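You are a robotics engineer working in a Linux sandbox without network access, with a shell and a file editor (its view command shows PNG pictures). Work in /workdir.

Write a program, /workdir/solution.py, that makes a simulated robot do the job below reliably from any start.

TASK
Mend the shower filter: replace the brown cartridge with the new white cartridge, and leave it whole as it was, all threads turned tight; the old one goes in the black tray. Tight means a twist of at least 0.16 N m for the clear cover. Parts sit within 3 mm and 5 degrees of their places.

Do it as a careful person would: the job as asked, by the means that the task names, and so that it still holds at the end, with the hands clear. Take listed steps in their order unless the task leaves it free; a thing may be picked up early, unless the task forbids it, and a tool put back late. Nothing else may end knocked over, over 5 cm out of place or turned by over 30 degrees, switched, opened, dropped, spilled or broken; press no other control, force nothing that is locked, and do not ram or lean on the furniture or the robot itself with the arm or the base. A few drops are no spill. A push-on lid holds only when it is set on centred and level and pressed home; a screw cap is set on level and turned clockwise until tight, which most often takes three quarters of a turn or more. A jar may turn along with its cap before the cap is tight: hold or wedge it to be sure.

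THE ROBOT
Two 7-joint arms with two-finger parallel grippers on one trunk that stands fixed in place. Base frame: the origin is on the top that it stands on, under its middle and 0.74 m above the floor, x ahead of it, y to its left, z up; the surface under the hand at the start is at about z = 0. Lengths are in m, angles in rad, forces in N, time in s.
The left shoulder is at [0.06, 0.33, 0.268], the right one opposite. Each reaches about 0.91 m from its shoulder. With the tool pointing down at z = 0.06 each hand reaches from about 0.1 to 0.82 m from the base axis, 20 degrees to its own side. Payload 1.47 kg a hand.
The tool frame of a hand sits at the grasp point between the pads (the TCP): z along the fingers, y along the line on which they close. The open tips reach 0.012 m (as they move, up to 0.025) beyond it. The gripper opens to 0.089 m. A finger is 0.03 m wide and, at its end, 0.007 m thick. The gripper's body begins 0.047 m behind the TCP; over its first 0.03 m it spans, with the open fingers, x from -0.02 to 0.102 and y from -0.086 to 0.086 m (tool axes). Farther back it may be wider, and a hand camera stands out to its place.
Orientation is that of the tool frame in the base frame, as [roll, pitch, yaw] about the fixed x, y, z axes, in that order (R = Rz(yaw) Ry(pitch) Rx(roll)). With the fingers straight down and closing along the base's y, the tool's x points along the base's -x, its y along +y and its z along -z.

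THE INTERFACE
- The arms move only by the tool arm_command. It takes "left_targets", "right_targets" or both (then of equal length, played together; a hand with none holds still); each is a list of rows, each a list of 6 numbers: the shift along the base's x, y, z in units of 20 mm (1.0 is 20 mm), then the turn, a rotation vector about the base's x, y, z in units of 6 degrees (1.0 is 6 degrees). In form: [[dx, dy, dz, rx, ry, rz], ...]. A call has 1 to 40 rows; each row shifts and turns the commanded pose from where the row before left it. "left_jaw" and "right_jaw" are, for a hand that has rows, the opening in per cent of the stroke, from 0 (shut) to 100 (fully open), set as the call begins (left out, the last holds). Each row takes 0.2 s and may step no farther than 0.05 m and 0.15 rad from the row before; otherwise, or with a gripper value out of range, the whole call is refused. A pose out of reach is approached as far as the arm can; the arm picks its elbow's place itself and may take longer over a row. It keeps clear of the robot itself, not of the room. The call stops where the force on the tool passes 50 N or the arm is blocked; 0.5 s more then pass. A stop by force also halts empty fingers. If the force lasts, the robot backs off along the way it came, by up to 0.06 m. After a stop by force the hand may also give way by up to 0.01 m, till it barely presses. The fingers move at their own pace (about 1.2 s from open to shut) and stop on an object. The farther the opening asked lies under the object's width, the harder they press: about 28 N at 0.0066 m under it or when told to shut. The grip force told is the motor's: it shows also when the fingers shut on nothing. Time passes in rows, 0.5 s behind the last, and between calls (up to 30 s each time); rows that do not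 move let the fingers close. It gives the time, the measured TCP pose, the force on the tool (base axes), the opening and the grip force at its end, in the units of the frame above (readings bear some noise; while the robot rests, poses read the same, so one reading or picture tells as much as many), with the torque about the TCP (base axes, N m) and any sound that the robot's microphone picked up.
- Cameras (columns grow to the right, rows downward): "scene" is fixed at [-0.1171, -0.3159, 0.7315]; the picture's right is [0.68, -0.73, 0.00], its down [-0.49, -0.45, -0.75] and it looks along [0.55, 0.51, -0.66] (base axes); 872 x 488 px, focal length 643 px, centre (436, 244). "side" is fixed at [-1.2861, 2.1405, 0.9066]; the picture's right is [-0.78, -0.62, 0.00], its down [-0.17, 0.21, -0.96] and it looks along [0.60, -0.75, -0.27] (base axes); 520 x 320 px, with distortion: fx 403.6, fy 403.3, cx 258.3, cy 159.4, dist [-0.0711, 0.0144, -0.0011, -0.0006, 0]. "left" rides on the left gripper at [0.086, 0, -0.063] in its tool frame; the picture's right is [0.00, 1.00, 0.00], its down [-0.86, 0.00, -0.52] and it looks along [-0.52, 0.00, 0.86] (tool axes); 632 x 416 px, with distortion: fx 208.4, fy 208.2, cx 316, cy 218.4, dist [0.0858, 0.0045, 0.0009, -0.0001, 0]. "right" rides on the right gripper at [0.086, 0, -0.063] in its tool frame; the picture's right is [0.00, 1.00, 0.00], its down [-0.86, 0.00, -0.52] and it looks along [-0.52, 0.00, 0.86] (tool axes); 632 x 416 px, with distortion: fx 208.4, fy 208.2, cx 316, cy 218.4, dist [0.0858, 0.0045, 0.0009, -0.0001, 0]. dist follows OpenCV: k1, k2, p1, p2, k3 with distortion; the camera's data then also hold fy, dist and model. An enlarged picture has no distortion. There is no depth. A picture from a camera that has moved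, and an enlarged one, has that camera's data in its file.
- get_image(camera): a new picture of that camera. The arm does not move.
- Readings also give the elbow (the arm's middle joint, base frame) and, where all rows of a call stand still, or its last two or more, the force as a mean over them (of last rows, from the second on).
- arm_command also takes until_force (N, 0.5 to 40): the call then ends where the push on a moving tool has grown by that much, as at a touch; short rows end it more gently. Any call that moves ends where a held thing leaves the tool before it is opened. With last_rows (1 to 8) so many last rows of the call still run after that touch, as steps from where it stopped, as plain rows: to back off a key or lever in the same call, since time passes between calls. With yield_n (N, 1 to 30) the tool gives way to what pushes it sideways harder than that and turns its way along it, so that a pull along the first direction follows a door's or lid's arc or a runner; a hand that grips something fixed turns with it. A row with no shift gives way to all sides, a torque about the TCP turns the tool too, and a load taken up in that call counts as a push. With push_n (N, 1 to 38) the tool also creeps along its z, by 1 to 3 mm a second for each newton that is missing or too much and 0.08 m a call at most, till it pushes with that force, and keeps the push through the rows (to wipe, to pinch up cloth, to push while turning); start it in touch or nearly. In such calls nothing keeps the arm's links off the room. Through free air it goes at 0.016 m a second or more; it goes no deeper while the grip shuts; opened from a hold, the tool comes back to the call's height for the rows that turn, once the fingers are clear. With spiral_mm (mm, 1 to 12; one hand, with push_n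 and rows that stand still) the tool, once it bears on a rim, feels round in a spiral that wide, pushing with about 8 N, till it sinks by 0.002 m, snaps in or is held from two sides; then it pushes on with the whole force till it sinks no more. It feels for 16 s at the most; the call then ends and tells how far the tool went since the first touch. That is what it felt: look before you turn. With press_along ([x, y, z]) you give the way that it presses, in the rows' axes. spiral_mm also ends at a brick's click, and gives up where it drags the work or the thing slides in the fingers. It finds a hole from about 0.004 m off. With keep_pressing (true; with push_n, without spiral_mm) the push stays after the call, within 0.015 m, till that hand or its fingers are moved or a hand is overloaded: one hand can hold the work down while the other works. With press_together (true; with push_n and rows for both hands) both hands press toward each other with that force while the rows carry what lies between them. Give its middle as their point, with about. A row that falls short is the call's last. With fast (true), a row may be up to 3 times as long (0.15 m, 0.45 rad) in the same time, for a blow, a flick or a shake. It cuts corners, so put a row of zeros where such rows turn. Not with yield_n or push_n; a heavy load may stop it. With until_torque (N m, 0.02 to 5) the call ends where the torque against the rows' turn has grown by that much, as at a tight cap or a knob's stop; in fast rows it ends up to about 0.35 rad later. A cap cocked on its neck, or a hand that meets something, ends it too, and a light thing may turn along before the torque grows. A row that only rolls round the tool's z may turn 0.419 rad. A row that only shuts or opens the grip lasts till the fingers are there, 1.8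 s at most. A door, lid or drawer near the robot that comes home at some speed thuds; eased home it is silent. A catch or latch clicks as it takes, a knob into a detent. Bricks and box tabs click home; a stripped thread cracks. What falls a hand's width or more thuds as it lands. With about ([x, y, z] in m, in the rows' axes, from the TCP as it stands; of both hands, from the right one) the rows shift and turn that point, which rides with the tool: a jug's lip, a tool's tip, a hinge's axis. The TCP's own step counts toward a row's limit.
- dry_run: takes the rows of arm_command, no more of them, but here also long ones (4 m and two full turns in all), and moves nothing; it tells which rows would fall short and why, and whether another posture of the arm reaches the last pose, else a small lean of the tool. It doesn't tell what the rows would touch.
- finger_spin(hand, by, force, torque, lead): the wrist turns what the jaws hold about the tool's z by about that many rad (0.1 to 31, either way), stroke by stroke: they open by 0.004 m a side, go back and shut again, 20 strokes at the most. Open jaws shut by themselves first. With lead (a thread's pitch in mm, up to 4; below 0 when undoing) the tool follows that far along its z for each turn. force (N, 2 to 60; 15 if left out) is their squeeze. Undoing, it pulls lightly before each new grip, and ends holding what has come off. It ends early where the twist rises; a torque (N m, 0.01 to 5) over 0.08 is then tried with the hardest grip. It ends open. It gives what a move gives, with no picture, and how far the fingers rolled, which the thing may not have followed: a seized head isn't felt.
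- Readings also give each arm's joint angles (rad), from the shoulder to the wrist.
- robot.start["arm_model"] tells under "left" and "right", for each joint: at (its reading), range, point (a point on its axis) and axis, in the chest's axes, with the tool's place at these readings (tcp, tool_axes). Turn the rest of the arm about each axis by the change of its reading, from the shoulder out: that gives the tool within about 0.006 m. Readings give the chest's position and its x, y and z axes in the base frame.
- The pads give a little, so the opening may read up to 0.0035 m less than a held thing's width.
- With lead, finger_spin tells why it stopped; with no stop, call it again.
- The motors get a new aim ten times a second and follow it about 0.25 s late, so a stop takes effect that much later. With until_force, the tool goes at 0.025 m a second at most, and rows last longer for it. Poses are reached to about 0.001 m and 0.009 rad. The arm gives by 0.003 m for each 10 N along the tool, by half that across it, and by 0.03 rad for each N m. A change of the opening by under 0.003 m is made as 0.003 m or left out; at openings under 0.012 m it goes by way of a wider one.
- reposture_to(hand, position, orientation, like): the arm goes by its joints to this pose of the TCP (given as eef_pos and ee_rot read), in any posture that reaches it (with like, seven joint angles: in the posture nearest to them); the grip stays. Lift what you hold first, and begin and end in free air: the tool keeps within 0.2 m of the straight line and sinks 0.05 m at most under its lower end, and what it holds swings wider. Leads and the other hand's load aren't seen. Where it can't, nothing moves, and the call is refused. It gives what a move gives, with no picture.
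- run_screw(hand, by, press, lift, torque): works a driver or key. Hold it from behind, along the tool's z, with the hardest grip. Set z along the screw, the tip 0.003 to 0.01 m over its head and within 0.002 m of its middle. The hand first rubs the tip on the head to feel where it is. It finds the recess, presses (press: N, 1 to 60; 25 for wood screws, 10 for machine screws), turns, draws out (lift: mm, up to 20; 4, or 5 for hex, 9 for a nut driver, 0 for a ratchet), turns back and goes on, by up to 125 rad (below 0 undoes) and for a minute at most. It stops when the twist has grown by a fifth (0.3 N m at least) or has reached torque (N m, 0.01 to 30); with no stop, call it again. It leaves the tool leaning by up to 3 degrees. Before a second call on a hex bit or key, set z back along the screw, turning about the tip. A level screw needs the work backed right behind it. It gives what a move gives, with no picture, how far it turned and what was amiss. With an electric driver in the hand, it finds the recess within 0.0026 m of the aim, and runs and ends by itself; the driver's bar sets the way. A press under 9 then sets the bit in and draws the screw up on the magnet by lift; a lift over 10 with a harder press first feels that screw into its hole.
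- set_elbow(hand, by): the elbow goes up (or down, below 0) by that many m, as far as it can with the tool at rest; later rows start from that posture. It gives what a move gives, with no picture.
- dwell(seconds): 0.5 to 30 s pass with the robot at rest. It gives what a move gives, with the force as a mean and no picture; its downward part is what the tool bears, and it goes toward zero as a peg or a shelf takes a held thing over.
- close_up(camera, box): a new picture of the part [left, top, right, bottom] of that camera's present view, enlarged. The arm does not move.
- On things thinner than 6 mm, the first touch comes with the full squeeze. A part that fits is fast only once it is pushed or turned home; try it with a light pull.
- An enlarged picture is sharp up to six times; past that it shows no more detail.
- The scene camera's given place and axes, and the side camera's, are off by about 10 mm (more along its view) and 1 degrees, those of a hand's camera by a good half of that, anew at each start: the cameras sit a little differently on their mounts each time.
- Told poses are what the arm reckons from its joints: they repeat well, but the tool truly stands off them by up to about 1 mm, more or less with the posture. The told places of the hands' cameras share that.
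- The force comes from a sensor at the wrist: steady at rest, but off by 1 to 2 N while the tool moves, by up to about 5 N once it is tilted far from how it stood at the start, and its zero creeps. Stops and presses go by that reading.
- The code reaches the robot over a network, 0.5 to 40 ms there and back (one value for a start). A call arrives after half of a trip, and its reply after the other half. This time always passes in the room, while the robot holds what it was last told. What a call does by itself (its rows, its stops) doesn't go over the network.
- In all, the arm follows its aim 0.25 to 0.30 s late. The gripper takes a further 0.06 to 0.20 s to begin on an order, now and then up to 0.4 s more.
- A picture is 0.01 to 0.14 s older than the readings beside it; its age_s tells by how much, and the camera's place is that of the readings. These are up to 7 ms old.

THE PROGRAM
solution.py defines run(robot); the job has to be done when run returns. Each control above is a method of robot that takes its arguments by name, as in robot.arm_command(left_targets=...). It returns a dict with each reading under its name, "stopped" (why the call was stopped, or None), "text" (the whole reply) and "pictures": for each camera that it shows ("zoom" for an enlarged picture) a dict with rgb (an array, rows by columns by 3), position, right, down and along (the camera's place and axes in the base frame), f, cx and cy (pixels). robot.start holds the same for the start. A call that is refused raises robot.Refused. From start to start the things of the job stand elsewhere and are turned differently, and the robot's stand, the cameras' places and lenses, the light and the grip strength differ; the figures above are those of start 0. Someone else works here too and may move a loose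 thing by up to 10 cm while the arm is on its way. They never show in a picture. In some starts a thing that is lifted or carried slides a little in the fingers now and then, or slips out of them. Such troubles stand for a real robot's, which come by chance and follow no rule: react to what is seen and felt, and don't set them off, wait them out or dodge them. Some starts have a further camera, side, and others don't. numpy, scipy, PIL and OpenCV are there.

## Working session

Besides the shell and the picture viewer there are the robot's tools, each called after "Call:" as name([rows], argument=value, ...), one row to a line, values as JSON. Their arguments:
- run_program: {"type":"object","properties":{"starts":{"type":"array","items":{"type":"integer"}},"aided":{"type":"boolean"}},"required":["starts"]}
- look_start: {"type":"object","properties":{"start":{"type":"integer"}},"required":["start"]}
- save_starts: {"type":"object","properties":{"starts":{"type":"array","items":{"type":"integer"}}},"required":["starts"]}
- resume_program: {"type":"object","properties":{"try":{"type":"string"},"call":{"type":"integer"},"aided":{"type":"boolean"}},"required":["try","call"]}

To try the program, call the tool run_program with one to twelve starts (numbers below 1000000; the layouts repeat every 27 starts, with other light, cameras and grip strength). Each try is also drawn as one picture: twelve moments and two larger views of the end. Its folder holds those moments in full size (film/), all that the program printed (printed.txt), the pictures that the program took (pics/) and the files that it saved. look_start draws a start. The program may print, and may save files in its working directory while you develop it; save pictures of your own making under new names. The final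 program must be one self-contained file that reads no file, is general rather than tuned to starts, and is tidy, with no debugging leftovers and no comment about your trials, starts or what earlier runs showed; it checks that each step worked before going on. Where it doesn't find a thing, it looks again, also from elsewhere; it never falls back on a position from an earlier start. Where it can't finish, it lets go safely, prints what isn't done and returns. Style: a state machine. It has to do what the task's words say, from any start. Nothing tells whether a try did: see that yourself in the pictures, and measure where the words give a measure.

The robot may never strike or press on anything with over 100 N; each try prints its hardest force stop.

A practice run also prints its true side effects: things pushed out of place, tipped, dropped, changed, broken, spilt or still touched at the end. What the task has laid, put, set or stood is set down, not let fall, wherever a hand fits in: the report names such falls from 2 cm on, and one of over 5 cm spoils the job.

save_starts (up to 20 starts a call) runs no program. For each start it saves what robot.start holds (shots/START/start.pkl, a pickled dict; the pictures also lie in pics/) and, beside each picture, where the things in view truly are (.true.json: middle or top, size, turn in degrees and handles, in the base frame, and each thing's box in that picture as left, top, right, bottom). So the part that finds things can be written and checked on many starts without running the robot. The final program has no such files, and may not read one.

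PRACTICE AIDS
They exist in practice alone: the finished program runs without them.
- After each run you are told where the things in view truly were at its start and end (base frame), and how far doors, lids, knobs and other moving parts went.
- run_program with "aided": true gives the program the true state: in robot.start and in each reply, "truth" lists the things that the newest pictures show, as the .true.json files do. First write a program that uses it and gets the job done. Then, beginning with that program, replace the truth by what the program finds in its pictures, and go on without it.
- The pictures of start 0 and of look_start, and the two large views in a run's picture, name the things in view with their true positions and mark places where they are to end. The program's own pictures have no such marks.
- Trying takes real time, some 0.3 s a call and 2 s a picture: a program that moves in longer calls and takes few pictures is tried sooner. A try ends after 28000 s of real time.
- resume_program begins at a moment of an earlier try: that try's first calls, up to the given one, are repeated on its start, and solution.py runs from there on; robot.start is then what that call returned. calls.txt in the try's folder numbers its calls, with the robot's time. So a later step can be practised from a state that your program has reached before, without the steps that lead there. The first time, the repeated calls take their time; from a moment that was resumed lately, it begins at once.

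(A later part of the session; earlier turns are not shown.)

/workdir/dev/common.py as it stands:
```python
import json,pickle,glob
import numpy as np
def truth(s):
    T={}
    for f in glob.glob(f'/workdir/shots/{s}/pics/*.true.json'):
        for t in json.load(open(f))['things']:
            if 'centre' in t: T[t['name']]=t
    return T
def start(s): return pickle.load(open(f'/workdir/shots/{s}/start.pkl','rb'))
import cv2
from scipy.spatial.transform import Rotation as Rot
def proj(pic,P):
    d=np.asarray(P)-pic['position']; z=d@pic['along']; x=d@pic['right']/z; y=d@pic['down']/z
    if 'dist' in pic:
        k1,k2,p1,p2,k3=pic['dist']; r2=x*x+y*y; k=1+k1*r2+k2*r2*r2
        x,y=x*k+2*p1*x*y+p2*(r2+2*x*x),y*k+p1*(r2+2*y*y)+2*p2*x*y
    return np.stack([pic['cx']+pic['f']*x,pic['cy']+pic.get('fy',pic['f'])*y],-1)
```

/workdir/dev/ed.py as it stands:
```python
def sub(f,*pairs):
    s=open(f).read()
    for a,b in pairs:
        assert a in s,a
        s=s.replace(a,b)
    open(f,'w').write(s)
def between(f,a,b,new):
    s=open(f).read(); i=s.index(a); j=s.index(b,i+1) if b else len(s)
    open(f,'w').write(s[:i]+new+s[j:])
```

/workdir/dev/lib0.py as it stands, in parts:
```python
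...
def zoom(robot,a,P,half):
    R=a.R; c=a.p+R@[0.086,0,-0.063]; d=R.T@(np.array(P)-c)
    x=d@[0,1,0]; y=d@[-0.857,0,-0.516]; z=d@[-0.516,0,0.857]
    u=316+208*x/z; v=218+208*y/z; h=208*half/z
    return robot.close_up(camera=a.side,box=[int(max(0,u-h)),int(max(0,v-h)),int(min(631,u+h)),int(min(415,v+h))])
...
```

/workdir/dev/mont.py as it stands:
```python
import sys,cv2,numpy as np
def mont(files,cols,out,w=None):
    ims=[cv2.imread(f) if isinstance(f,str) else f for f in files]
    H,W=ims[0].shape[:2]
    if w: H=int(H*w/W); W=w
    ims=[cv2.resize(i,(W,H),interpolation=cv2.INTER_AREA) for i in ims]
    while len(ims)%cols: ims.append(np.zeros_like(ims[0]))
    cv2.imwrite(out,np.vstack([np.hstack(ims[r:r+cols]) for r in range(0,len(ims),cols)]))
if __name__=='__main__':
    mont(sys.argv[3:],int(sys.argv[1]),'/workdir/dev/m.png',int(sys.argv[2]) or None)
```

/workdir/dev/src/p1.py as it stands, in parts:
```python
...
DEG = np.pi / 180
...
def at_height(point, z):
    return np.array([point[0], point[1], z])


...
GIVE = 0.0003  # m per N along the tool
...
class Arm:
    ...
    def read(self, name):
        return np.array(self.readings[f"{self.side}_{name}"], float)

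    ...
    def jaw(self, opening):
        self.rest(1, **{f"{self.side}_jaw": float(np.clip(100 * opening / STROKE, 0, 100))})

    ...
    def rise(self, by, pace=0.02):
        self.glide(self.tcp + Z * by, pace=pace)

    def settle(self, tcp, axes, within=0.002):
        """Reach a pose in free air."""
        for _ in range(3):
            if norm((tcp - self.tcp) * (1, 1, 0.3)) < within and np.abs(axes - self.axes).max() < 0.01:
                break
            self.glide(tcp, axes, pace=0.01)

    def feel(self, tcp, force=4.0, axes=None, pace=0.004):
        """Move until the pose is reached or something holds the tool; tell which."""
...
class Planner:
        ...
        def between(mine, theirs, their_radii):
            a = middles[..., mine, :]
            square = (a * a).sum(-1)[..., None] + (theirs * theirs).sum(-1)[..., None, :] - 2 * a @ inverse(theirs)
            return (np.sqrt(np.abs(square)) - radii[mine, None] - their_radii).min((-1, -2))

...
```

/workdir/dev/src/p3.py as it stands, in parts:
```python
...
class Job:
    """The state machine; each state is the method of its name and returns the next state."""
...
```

```bash
cd /workdir; F='ease|get_image|close_up|swing|settle|grasp/jaw|top/jaw|regrip'; cat > dev/st.sh <<'E'
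#!/bin/bash
# st.sh RUN 'state regex' : compact log of the matching states
awk -v p="$2" '/^STATE/{on=($0 ~ p)} on' /workdir/runs/$1/log.txt | sed 's/  */ /g; s/\[ /[/g; s/ \]/]/g; s/\/glide//; s/\/rest//; s/ t [0-9.]* / /; s/ q \[[^]]*\]//; s/: the force on the tool changed//; s/.stopped.: //; s/[a-z_]*\/\([a-z_]*\/[a-z_]*\) /\1 /' | grep -v -E "${3:-ease|get_image|close_up|swing|settle|/jaw|regrip}" | cut -c1-170
E
chmod +x dev/st.sh; dev/st.sh 017_start10 'fit white|press white|fit seal|pick seal|fit cover' 'ease|get_image|close_up|settle|top/jaw|grasp/jaw|top/rise' | head -60; echo; dev/st.sh 017_start19 'fit white|fit seal|press seal|STATE screw|tighten'
```

```text
STATE fit white cartridge right cpu 10
 #207 fit/travel/swing r [0.5295 0.0325 0.2211] F [0.3 0.2 0.] Mz 0.0 w 0.0392 27.5 
 T white cartridge [0.529, 0.033, 0.198] 94.0 0
 #213 fit/feel r [0.5298 0.0338 0.113] F [1.2 0.3 -1.] Mz -0.01 w 0.0392 28.0 {'row 13 d): the force on the tool change'}
 #214 fit/feel r [0.53 0.0338 0.1123] F [0.1 -0.2 0.5] Mz -0.02 w 0.0392 27.9 {'row 7 ()'}
 T white cartridge [0.529, 0.034, 0.09] 94.0 0
STATE press white cartridge right cpu 11
 #221 touch_top/feel r [0.5299 0.0334 0.1364] F [0.4 0. 1.2] Mz 0.0 w 0.0184 0.0 {'row 15 d): the force on the tool change'}
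 #222 touch_top/feel r [0.5299 0.0335 0.1364] F [0.3 0. 1.1] Mz -0.01 w 0.0184 0.1 {'row 3 ()'}
 #223 press/touch_top r [0.5319 0.0358 0.1235] F [-3.8 -3.3 21.5] Mz -0.03 w 0.0192 3.0 
 #228 touch_top/feel r [0.5299 0.0345 0.1236] F [0.2 0.6 0.9] Mz 0.0 w 0.0184 1.3 {'row 4 ()'}
 #229 touch_top/feel r [0.5297 0.0345 0.1236] F [1.2 0.9 0.9] Mz -0.01 w 0.0184 0.8 {'row 3 ()'}
press: the white cartridge stands 16 mm over its seat
STATE press white cartridge right cpu 11
 #231 press/travel/swing r [0.5292 0.0336 0.1743] F [0.4 0. 0.5] Mz -0.01 w 0.0184 0.0 
 T white cartridge [0.53, 0.034, 0.076] 94.0 3
 #235 touch_top/feel r [0.5289 0.0342 0.1236] F [0.3 -0.5 1.2] Mz -0.01 w 0.0184 0.2 {'row 20 d): the force on the tool change'}
 #236 touch_top/feel r [0.529 0.0344 0.1236] F [0.3 -0.2 0.9] Mz -0.01 w 0.0184 0.2 {'row 2 ()'}
 #237 press/touch_top r [0.5307 0.0355 0.1109] F [-5.9 -4.1 21.6] Mz -0.04 w 0.0196 4.0 
 #242 touch_top/feel r [0.5294 0.0339 0.1111] F [0. 0. 0.9] Mz 0.0 w 0.0184 0.1 {'row 5 ()'}
 #243 touch_top/feel r [0.5294 0.034 0.1111] F [0.3 0. 0.9] Mz 0.0 w 0.0184 0.0 {'row 3 ()'}
press: the white cartridge stands 4 mm over its seat
STATE press white cartridge right cpu 11
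 #245 press/travel/swing r [0.5298 0.0343 0.174] F [0.5 0.3 0.2] Mz 0.0 w 0.0184 0.0 
 T white cartridge [0.53, 0.034, 0.063] 94.0 3
 #249 touch_top/feel r [0.5299 0.0341 0.1109] F [0. -0.3 1.] Mz 0.0 w 0.0184 0.4 {'row 24 d): the force on the tool change'}
 #250 touch_top/feel r [0.5299 0.0342 0.1109] F [0.2 0. 0.7] Mz 0.0 w 0.0184 0.1 {'row 3 ()'}
 #251 press/touch_top r [0.5334 0.0372 0.1078] F [-8.9 -7.3 34.3] Mz 0.01 w 0.0204 6.1 
 #256 touch_top/feel r [0.5305 0.0345 0.1081] F [0.1 -0.2 0.7] Mz 0.0 w 0.0184 0.2 {'row 3 ()'}
 #257 touch_top/feel r [0.5305 0.0345 0.1081] F [0.1 -0.1 0.9] Mz -0.01 w 0.0184 0.2 {'row 3 ()'}
STATE pick seal right cpu 12
 #281 pick/travel/swing r [0.3689 0.1922 0.1752] F [0.7 0.4 0.1] Mz 0.0 w 0.018 0.1 
 #285 grasp/feel r [0.3692 0.1923 0.0276] F [0.4 0.3 0.3] Mz -0.01 w 0.0488 0.0 
 #286 grip/jaw r [0.3691 0.1923 0.0277] F [0.2 0.2 0.4] Mz 0.0 w 0.0244 17.3 
 #287 lift/rise r [0.3692 0.1923 0.0537] F [0.1 0. -0.2] Mz -0.01 w 0.0332 0.5 {'row 2 (): the held thing left the tool;'}
STATE fit seal right cpu 12
 #288 fit/travel/swing r [0.3685 0.192 0.1037] F [0.1 -0.6 0.1] Mz -0.02 w 0.0244 0.1 
 #289 fit/travel/swing r [0.5329 0.0346 0.1779] F [0.1 0.4 0.2] Mz 0.0 w 0.0244 0.1 
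 #296 fit/feel r [0.6959 -0.1216 0.2714] F [0.5 0.2 0.2] Mz -0.01 w 0.0244 0.1 
STATE fit cover right cpu 13
 #316 fit/travel/swing r [0.5313 0.0345 0.2135] F [0.2 -0.1 0.4] Mz 0.0 w 0.0 21.5 
fit: the cover slipped from the fingers
STATE fit cover right cpu 14
 #327 fit/travel/swing r [0.5324 0.0331 0.2132] F [0.5 -0.1 -0.6] Mz -0.01 w 0.0576 26.6 
 T clear cover [0.532, 0.033, 0.192] -87.0 0
 #333 fit/feel r [0.533 0.0325 0.1081] F [0.3 -0.8 0.7] Mz 0.01 w 0.0576 27.3 {'row 37 d): the force on the tool change'}
 #334 fit/feel r [0.533 0.0327 0.1081] F [1.1 -1. 0.9] Mz 0.0 w 0.0576 27.1 {'row 3 ()'}
 T white cartridge [0.534, 0.033, 0.061] 95.0 2
 T clear cover [0.533, 0.033, 0.087] -88.0 1

STATE fit white cartridge left cpu 15
 T white cartridge [0.332, 0.121, 0.198] -122.0 0
 #186 fit/feel l [0.3305 0.1203 0.1108] F [-0.4 0.4 -2.2] Mz 0.02 w 0.0395 27.9 {'row 14 )'}
 #187 fit/feel l [0.3302 0.1202 0.1104] F [-1.1 0.4 -0.3] Mz 0.03 w 0.0395 27.9 {'row 5 ( '}
 T shower filter body [0.328, 0.122, 0.024] -10.0 0
 T white cartridge [0.331, 0.12, 0.088] -122.0 3
STATE fit seal left cpu 17
 T red seal [0.333, 0.12, 0.155] -160.0 0
 #253 fit/feel l [0.3342 0.1174 0.1218] F [-0.9 -0.7 6.1] Mz 0.01 w 0.027 5.2 
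 T red seal [0.333, 0.118, 0.111] -161.0 10
STATE press seal left cpu 17
 #262 touch_top/feel l [0.3331 0.1177 0.1416] F [0. -0.1 -0.5] Mz 0.01 w 0.0182 0.0 {'row 14 )'}
 #263 touch_top/feel l [0.3335 0.1174 0.1403] F [0. -0.1 -0.2] Mz 0.01 w 0.0182 0.1 {'row 3 ( '}
 #264 touch_top/feel l [0.3332 0.1176 0.1401] F [-0.3 0. 0.1] Mz 0.01 w 0.0182 0.1 {'row 3 ( '}
 #265 press/touch_top l [0.3353 0.1165 0.1283] F [-7.8 6. 30.6] Mz 0.05 w 0.0198 3.2 
 #267 touch_top/rise l [0.3349 0.1171 0.1318] F [0. 0. -0.5] Mz 0.01 w 0.0182 0.0 
 #268 touch_top/feel l [0.3345 0.1173 0.1282] F [-0.5 0.3 0.1] Mz 0.02 w 0.0182 0.3 {'row 5 ( '}
 #269 touch_top/feel l [0.3346 0.1172 0.1282] F [-0.2 0.2 0.] Mz 0.02 w 0.0182 0.0 {'row 3 ( '}
 #270 touch_top/rise l [0.3346 0.1174 0.1753] F [0.1 -0.1 -0.7] Mz 0.01 w 0.0182 0.1 
STATE screw cover left cpu 18
 #294 grasp/feel l [0.3307 0.1202 0.1071] F [-0.2 0. -0.4] Mz 0.01 w 0.0802 0.1 
 #296 screw/spin l [0.3315 0.1182 0.1045] F [-3.2 0.1 9.6] Mz 0.04 w 0.0578 27.5 
 #302 screw/spin l [0.3328 0.1196 0.1007] F [0.9 1.7 6.7] Mz 0.06 w 0.0566 27.8 
 #308 screw/spin l [0.3313 0.1196 0.0978] F [-3.4 3.5 9.5] Mz 0.05 w 0.0578 27.3 
 #314 screw/spin l [0.3324 0.1181 0.099] F [-1.5 0.8 0.4] Mz 0.02 w 0.0581 27.2 {'row 8 (: the torque grew by the amount '}
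 #316 let_cover_go/rise l [0.3327 0.1179 0.1752] F [0. 0.1 -0.7] Mz 0.02 w 0.076 0.1 
 #318 touch_top/feel l [0.3328 0.118 0.1459] F [-0.5 0.6 0.2] Mz 0.01 w 0.0179 0.0 {'row 12 )'}
 #319 touch_top/feel l [0.3328 0.118 0.1459] F [-0.2 0.4 0.] Mz 0.01 w 0.0179 0.0 {'row 3 ( '}
 #320 touch_top/rise l [0.3329 0.1181 0.1749] F [0. 0.1 -0.7] Mz 0.02 w 0.0179 0.1 
STATE tighten cover left cpu 18
 T shower filter body [0.332, 0.119, 0.024] -37.0 0
 T clear cover [0.332, 0.119, 0.078] 66.0 0
 #325 grasp/feel l [0.3326 0.1181 0.0833] F [-0.2 0. -0.5] Mz 0.02 w 0.0806 0.0 
 #327 tighten/clamp_cover l [0.3344 0.1164 0.0797] F [-0.9 0. -0.3] Mz 0.02 w 0.0566 27.2 {'row 4 (: the force on the tool passed i'}
 #328 tighten l [0.3374 0.1147 0.0799] F [-11.2 8.7 39.] Mz 0.09 w 0.0566 27.0 
 #329 tighten l [0.3379 0.1142 0.0798] F [-8.4 7.7 37.4] Mz 0.21 w 0.0566 27.0 
 #330 tighten l [0.338 0.1141 0.0798] F [-8.3 7.7 37.3] Mz 0.24 w 0.0566 26.7 
 #331 tighten l [0.3389 0.1137 0.08] F [-7.8 7.4 36.9] Mz 0.25 w 0.0566 27.2 
 #332 tighten l [0.3392 0.1133 0.0799] F [-6.7 7.1 38.2] Mz 0.27 w 0.0566 27.0 
 #333 tighten l [0.3394 0.1128 0.08] F [-7.8 5.2 38.] Mz 0.29 w 0.0566 27.4 
 #334 tighten l [0.3402 0.1126 0.0798] F [-4.7 3.3 35.7] Mz 0.4 w 0.0566 27.5 
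 #335 tighten l [0.3411 0.112 0.0799] F [-4.9 3.4 37.3] Mz 0.45 w 0.0566 27.2 
 #339 let_cover_go/rise l [0.3346 0.1163 0.1753] F [0.1 0.3 -0.7] Mz 0.02 w 0.0764 0.0 
```

```bash
cd /workdir/dev; python3 - <<'E'
from ed import *
between('src/p1.py','    def ease(self):','# -------------------------------','''    def bear(self, height, force):
        """Push straight down to a height or a force, in steps that undo the arm's sideways give."""
        start, axes, sunk = self.tcp, self.axes, 0.0
        for _ in range(40):
            before = self.tcp[2]
            if before < height + 0.0005 or self.push > force:
                break
            self.glide(at_height(start, max(before - min(sunk, 0.002), height) - 0.0015), axes, pace=0.002)
            sunk = before - self.tcp[2]

    def ease(self):
        """Take back the downward push that the arm's give has stored."""
        start, axes = self.tcp, self.axes
        for _ in range(8):
            if self.push < 4:
                break
            self.glide(at_height(start, self.tcp[2] + GIVE * min(1.2 * self.push, 10)), axes)


''')
E
cd ..; grep -n "#17[3-7] " runs/017_start3/log.txt | cut -c1-100; grep -E "#2(3[6-9]|4[0-9]) " runs/017_start19/log.txt | cut -c1-100
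cat dev/src/p1.py dev/src/stub.py dev/src/p3.py > solution.py; cat >> solution.py <<'E'
np.set_printoptions(precision=4,suppress=True,linewidth=200)
def run(robot):
    job=Job(robot); a=job.arm; g=a.glide
    def glide(*p,**k):
        r=g(*p,**k); print(a.tcp,a.read('force'),np.round(a.axes[:2,2]/DEG,1),a.opening,a.read('finger_force')); return r
    def show():
        T={t['name']:t for t in robot.get_image(camera='left')['truth'] if 'centre' in t}
        print([(n[:9],t['centre'],t['tilt']) for n,t in T.items() if 'white' in n or 'body' in n or 'seal' in n]); return T
    T=show()
    if a.opening>0.03:
        a.feel(a.tcp-Z*.02,3.,pace=.002); a.glide=glide; a.bear(0.086,36); show(); a.ease(); show()
    else:
        a.jaw(0); z=a.tcp[2]; d=a.tcp-T['red seal']['centre']; a.rise(.14); c=T['white cartridge']['centre']
        a.glide(at_height(c+d,z+.14)); T=show(); robot.close_up(camera='left',box=[256,180,376,300])
        d=a.tcp-T['red seal']['centre']; c=np.array(T['steel sieve']['centre'])*2-T['white cartridge']['centre']
        a.settle(at_height(c+d,z+.116),a.axes,0.0005); a.glide=glide;  a.feel(a.tcp-Z*.02,3.,pace=.002); a.bear(z+.092,36); show(); a.ease(); show()
E
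```

```text
198:  #173 fit/approach/locate get_image
199:  #174 fit/approach/locate/measure close_up
200:  #175 fit/inspect close_up
201:  #176 fit/settle/glide l t 296.9 [0.2279 0.114  0.1286] F [ 0.  -0.6 -0.1] Mz 0.0 w 0.0391 28.0
202:  #177 fit/feel/glide l t 299.8 [0.2287 0.1134 0.115 ] F [ 0.2 -1.2 -1.6] Mz -0.03 w 0.0391 28.1
  #236 press/approach/locate/measure close_up
  #237 press/touch_top/jaw/rest l t 384.4 [0.3336 0.118  0.1746] F [ 0.2 -0.1 -0.6] Mz 0.01 w 0.0182
  #238 press/touch_top/feel/glide l t 389.2 [0.3345 0.1179 0.1186] F [ 0.2 -0.1  0.2] Mz 0.01 w 0.01
  #239 press/touch_top/feel/glide l t 390.3 [0.3343 0.1179 0.1186] F [-0.2  0.1  0.3] Mz 0.01 w 0.01
  #240 press/touch_top/rise/glide l t 391.5 [0.334  0.1181 0.1754] F [ 0.2  0.1 -0.6] Mz 0.01 w 0.01
  #241 pick/approach/travel/swing l t 392.9 [0.1907 0.1004 0.1747] F [ 0.   0.  -0.3] Mz 0.01 w 0.01
  #242 pick/approach/locate get_image
  #243 pick/approach/locate/measure close_up
  #244 pick/grasp/jaw/rest l t 394.3 [0.1904 0.1001 0.1756] F [ 0.2  0.  -0.4] Mz 0.01 w 0.0498 0.1 
  #245 pick/grasp/feel/glide l t 402.5 [0.1908 0.1003 0.0267] F [ 0.1  0.  -0.4] Mz 0.01 w 0.0498 0.
  #246 grasp/grip/jaw/rest l t 403.6 [0.1909 0.1003 0.0268] F [ 0.   0.1 -0.3] Mz 0.01 w 0.0258 2.8 
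  #247 pick/lift/rise/glide l t 406.1 [0.1908 0.1003 0.1771] F [ 0.   0.  -0.3] Mz 0.01 w 0.0258 3.1
  #248 fit/approach/travel/swing l t 407.4 [0.3329 0.1194 0.1771] F [-0.1 -0.1 -0.6] Mz 0.01 w 0.025
  #249 fit/approach/locate get_image
```

Call:
resume_program(try="017_start3", call=176, aided=true)

```text
start 3: the program ran to its end; ended at 316 s after 23 calls; force stops 0; side effects: filter new is still touched; picture: runs/018_start3/film.png
truly, at the start (base frame, m): shower filter body middle [0.223, 0.12, 0.024], turned -95.0 degrees; white cartridge middle [0.234, 0.266, 0.054], turned -94.0 degrees; steel sieve middle [0.223, 0.12, 0.087], turned -95.0 degrees; red seal middle [0.223, 0.12, 0.097], turned -95.0 degrees; clear cover middle [0.223, 0.12, 0.078], turned -95.0 degrees; brown cartridge middle [0.223, 0.12, 0.061], turned -95.0 degrees; black tray top [0.257, -0.085, 0.005], turned -95.0 degrees; shower filter leaflet middle [0.552, 0.143, 0.133], turned -101.0 degrees; spares tray middle [0.267, 0.309, 0.008], turned -94.0 degrees; black tray middle [0.257, -0.085, 0.011], turned -95.0 degrees
truly, at the end (base frame, m): shower filter body middle [0.223, 0.118, 0.024], turned -53.0 degrees; white cartridge middle [0.224, 0.119, 0.061], turned -128.0 degrees; steel sieve middle [0.125, -0.042, 0.005], turned 16.0 degrees; red seal middle [0.345, 0.118, 0.005], turned 106.0 degrees; clear cover middle [0.104, 0.096, 0.043], turned 62.0 degrees; brown cartridge middle [0.256, -0.085, 0.054], turned 117.0 degrees; black tray top [0.257, -0.085, 0.005], turned -95.0 degrees; spares tray middle [0.267, 0.309, 0.008], turned -94.0 degrees; black tray middle [0.257, -0.085, 0.011], turned -95.0 degrees; shower filter leaflet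 middle [0.552, 0.143, 0.133], turned -101.0 degrees
[('shower fi', [0.225, 0.116, 0.024], 0), ('white car', [0.225, 0.116, 0.104], 0), ('red seal', [0.345, 0.118, 0.005], 0)]
[0.2281 0.1138 0.1161] [-0.9  0.8  4. ] [-6.4  7.6] 0.0391 27.9
[0.2282 0.1136 0.1161] [-2.3  2.1  8.7] [-6.5  7.8] 0.0391 28.4
[0.2282 0.1136 0.1161] [-3.   3.1 11.9] [-6.4  7.7] 0.0391 28.0
[0.2283 0.1134 0.116 ] [-2.8  2.7 15.4] [-6.3  7.6] 0.0391 28.5
[0.2292 0.113  0.1154] [-3.2  1.6 17. ] [-6.6  7.4] 0.0391 28.5
[0.2288 0.1128 0.1137] [-0.5 -0.6 15.5] [-6.1  7.1] 0.0391 27.6
[0.2289 0.1126 0.111 ] [ 0.1 -2.  16.6] [-6.2  7.3] 0.0391 27.9
[0.2288 0.113  0.1081] [ 0.9 -2.8 16.7] [-6.2  7.3] 0.0391 27.6
[0.2286 0.1133 0.1059] [ 0.2 -2.6 19.6] [-6.3  7.3] 0.0391 27.9
[0.2287 0.1132 0.1029] [ 0.8 -3.8 20.1] [-6.5  7.4] 0.0391 28.3
[0.2282 0.1136 0.0996] [ 0.5 -4.6 20.4] [-6.4  7.8] 0.0391 28.1
[0.2277 0.1139 0.0954] [ 1.1 -3.  20. ] [-6.3  7.7] 0.0391 28.0
[0.2277 0.1141 0.0914] [ 0.2 -2.7 19.8] [-6.4  7.8] 0.0391 27.8
[0.228  0.1143 0.0877] [ 0.4 -2.7 19.9] [-6.8  7.5] 0.0391 27.9
[0.228  0.1141 0.0849] [-0.8 -1.2 22.2] [-6.6  7.7] 0.0391 27.8
[('shower fi', [0.225, 0.116, 0.024], 0), ('white car', [0.225, 0.116, 0.061], 1), ('red seal', [0.345, 0.118, 0.005], 0)]
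[0.2279 0.1142 0.0848] [ 1.5 -4.  13.9] [-6.5  7.6] 0.0391 27.9
[0.2268 0.116  0.085 ] [ 1.1 -2.6  7.4] [-6.5  7.6] 0.0391 27.9
[0.2263 0.1167 0.0847] [ 0.3 -2.4  3. ] [-6.6  7.8] 0.0391 27.7
[('shower fi', [0.223, 0.118, 0.024], 0), ('white car', [0.224, 0.119, 0.061], 1), ('red seal', [0.345, 0.118, 0.005], 0)]
```

Call:
resume_program(try="017_start19", call=246, aided=true)

```text
start 19: the program ran to its end; ended at 429 s after 29 calls; force stops 0; side effects: filter seal is still touched; picture: runs/019_start19/film.png
truly, at the start (base frame, m): shower filter body middle [0.325, 0.125, 0.024], turned -71.0 degrees; white cartridge middle [0.289, 0.283, 0.054], turned -92.0 degrees; steel sieve middle [0.325, 0.125, 0.087], turned -71.0 degrees; red seal middle [0.325, 0.125, 0.097], turned -71.0 degrees; clear cover middle [0.325, 0.125, 0.078], turned -71.0 degrees; brown cartridge middle [0.325, 0.125, 0.061], turned -71.0 degrees; black tray top [0.343, -0.061, 0.005], turned -78.0 degrees; black tray middle [0.343, -0.061, 0.011], turned -78.0 degrees; spares tray middle [0.321, 0.327, 0.008], turned -92.0 degrees; shower filter leaflet middle [0.599, 0.217, 0.133], turned -79.0 degrees
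truly, at the end (base frame, m): shower filter body middle [0.332, 0.12, 0.024], turned -10.0 degrees; white cartridge middle [0.332, 0.12, 0.061], turned -122.0 degrees; steel sieve middle [0.333, 0.12, 0.087], turned 30.0 degrees; red seal middle [0.333, 0.12, 0.106], turned 178.0 degrees; clear cover middle [0.431, 0.179, 0.043], turned 97.0 degrees; brown cartridge middle [0.343, -0.061, 0.054], turned 180.0 degrees; black tray top [0.343, -0.061, 0.005], turned -78.0 degrees; black tray middle [0.343, -0.061, 0.011], turned -78.0 degrees; spares tray middle [0.321, 0.327, 0.008], turned -92.0 degrees; shower filter leaflet middle [0.599, 0.217, 0.133], turned -79.0 degrees
[('shower fi', [0.332, 0.119, 0.024], 0), ('white car', [0.333, 0.119, 0.061], 2), ('red seal', [0.191, 0.1, 0.005], 0)]
[('shower fi', [0.332, 0.119, 0.024], 0), ('white car', [0.333, 0.119, 0.061], 2), ('red seal', [0.333, 0.119, 0.145], 0)]
[0.335  0.1174 0.1353] [ 0.2 -0.1 -0.1] [0. 0.] 0.022 24.2
[0.335  0.1174 0.1352] [ 0.2 -0.2 -0.3] [0. 0.] 0.022 24.2
[0.335  0.1173 0.1352] [-0.8  0.8  2.1] [0. 0.] 0.022 23.9
[0.3353 0.1172 0.1348] [-1.8  1.5  5.3] [0. 0.] 0.0258 28.1
[0.3351 0.117  0.1345] [-1.5  2.1  7.7] [ 0.1 -0. ] 0.027 28.1
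[0.3353 0.1167 0.1345] [-2.8  3.2 12.2] [0. 0.] 0.027 28.1
[0.335  0.117  0.1344] [-3.2  1.9 13.4] [ 0.1 -0.1] 0.027 28.4
[0.3353 0.1171 0.1336] [-3.1  1.8 15.1] [ 0.2 -0.2] 0.027 28.0
[0.3355 0.1171 0.13  ] [-1.9 -0.6 10.5] [0.1 0. ] 0.027 27.6
[0.3354 0.1172 0.1295] [-4.2  0.8 17.8] [ 0.2 -0. ] 0.027 28.3
[0.3355 0.117  0.129 ] [-5.7  1.9 22. ] [-0.3  0.3] 0.027 28.2
[0.3353 0.1173 0.1281] [-4.3  1.9 22.9] [ 0.2 -0.2] 0.027 27.9
[0.3353 0.1169 0.1263] [-5.1  2.6 25.9] [-0. -0.] 0.027 27.4
[0.3358 0.1168 0.1234] [-4.3 -0.2 25.3] [ 0.1 -0.1] 0.027 28.4
[0.336  0.1167 0.1209] [-2.7 -0.1 25.7] [ 0.2 -0. ] 0.027 28.0
[0.3352 0.1178 0.118 ] [-1.6 -0.9 26.7] [ 0.3 -0.2] 0.027 27.6
[('shower fi', [0.332, 0.119, 0.024], 0), ('white car', [0.333, 0.119, 0.061], 1), ('red seal', [0.334, 0.118, 0.106], 14)]
[0.3346 0.1181 0.1178] [ 0.9 -1.9 19. ] [ 0.2 -0. ] 0.027 28.0
[0.3342 0.1185 0.1176] [ 0.3 -3.  13.3] [0.1 0. ] 0.027 28.0
[0.3339 0.1185 0.1174] [ 1.1 -2.6  8.7] [ 0.2 -0.2] 0.027 28.0
[0.334  0.119  0.1175] [-0.1 -2.9  3.9] [ 0.  -0.3] 0.027 28.1
[('shower fi', [0.332, 0.12, 0.024], 0), ('white car', [0.332, 0.12, 0.061], 1), ('red seal', [0.333, 0.12, 0.106], 13)]
```

```bash
cd /workdir/dev; cat > rec.py <<'E'
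from common import *
from mont import mont
def load(run):
    R=pickle.load(open(f'/workdir/runs/{run}/record.pkl','rb'))
    for r in R['record']: r['pic']['rgb']=cv2.imdecode(r['pic']['rgb'],1)
    return R
def bgr(r): return r['pic']['rgb'][...,::-1].copy()
def box(I,W,H,label=''):
    s=min(W/I.shape[1],H/I.shape[0]); J=cv2.resize(I,None,fx=s,fy=s,interpolation=cv2.INTER_AREA)[:H,:W]; O=np.zeros((H,W,3),np.uint8); O[:J.shape[0],:J.shape[1]]=J
    cv2.putText(O,label,(3,13),0,.45,(0,255,255),1); return O
E
python3 - <<'E'
from rec import *
R=load('017_start22'); Z=[r for r in R['record'] if r['zoom']]
ims=[box(bgr(r),238,250,'%d %s'%(r['n'],r['who'][-1])) for r in Z]+[box(cv2.imread(glob.glob('/workdir/runs/019_start19/pics/*zoom.png')[-1]),238,250)]
print([(r['pic']['rgb'].shape[:2],round(r['pic']['f'])) for r in Z][:20])
mont(ims,8,'m.png')
E
```

```text
[((415, 632), 544), ((415, 632), 541), ((415, 632), 779), ((415, 632), 807), ((415, 632), 550), ((415, 632), 544), ((415, 632), 787), ((415, 632), 548), ((415, 632), 407), ((415, 632), 792), ((415, 632), 557), ((415, 632), 557), ((415, 632), 1308), ((415, 632), 1883), ((415, 632), 625), ((415, 632), 908), ((415, 632), 1618), ((415, 632), 560), ((415, 632), 560), ((415, 632), 788)]
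```

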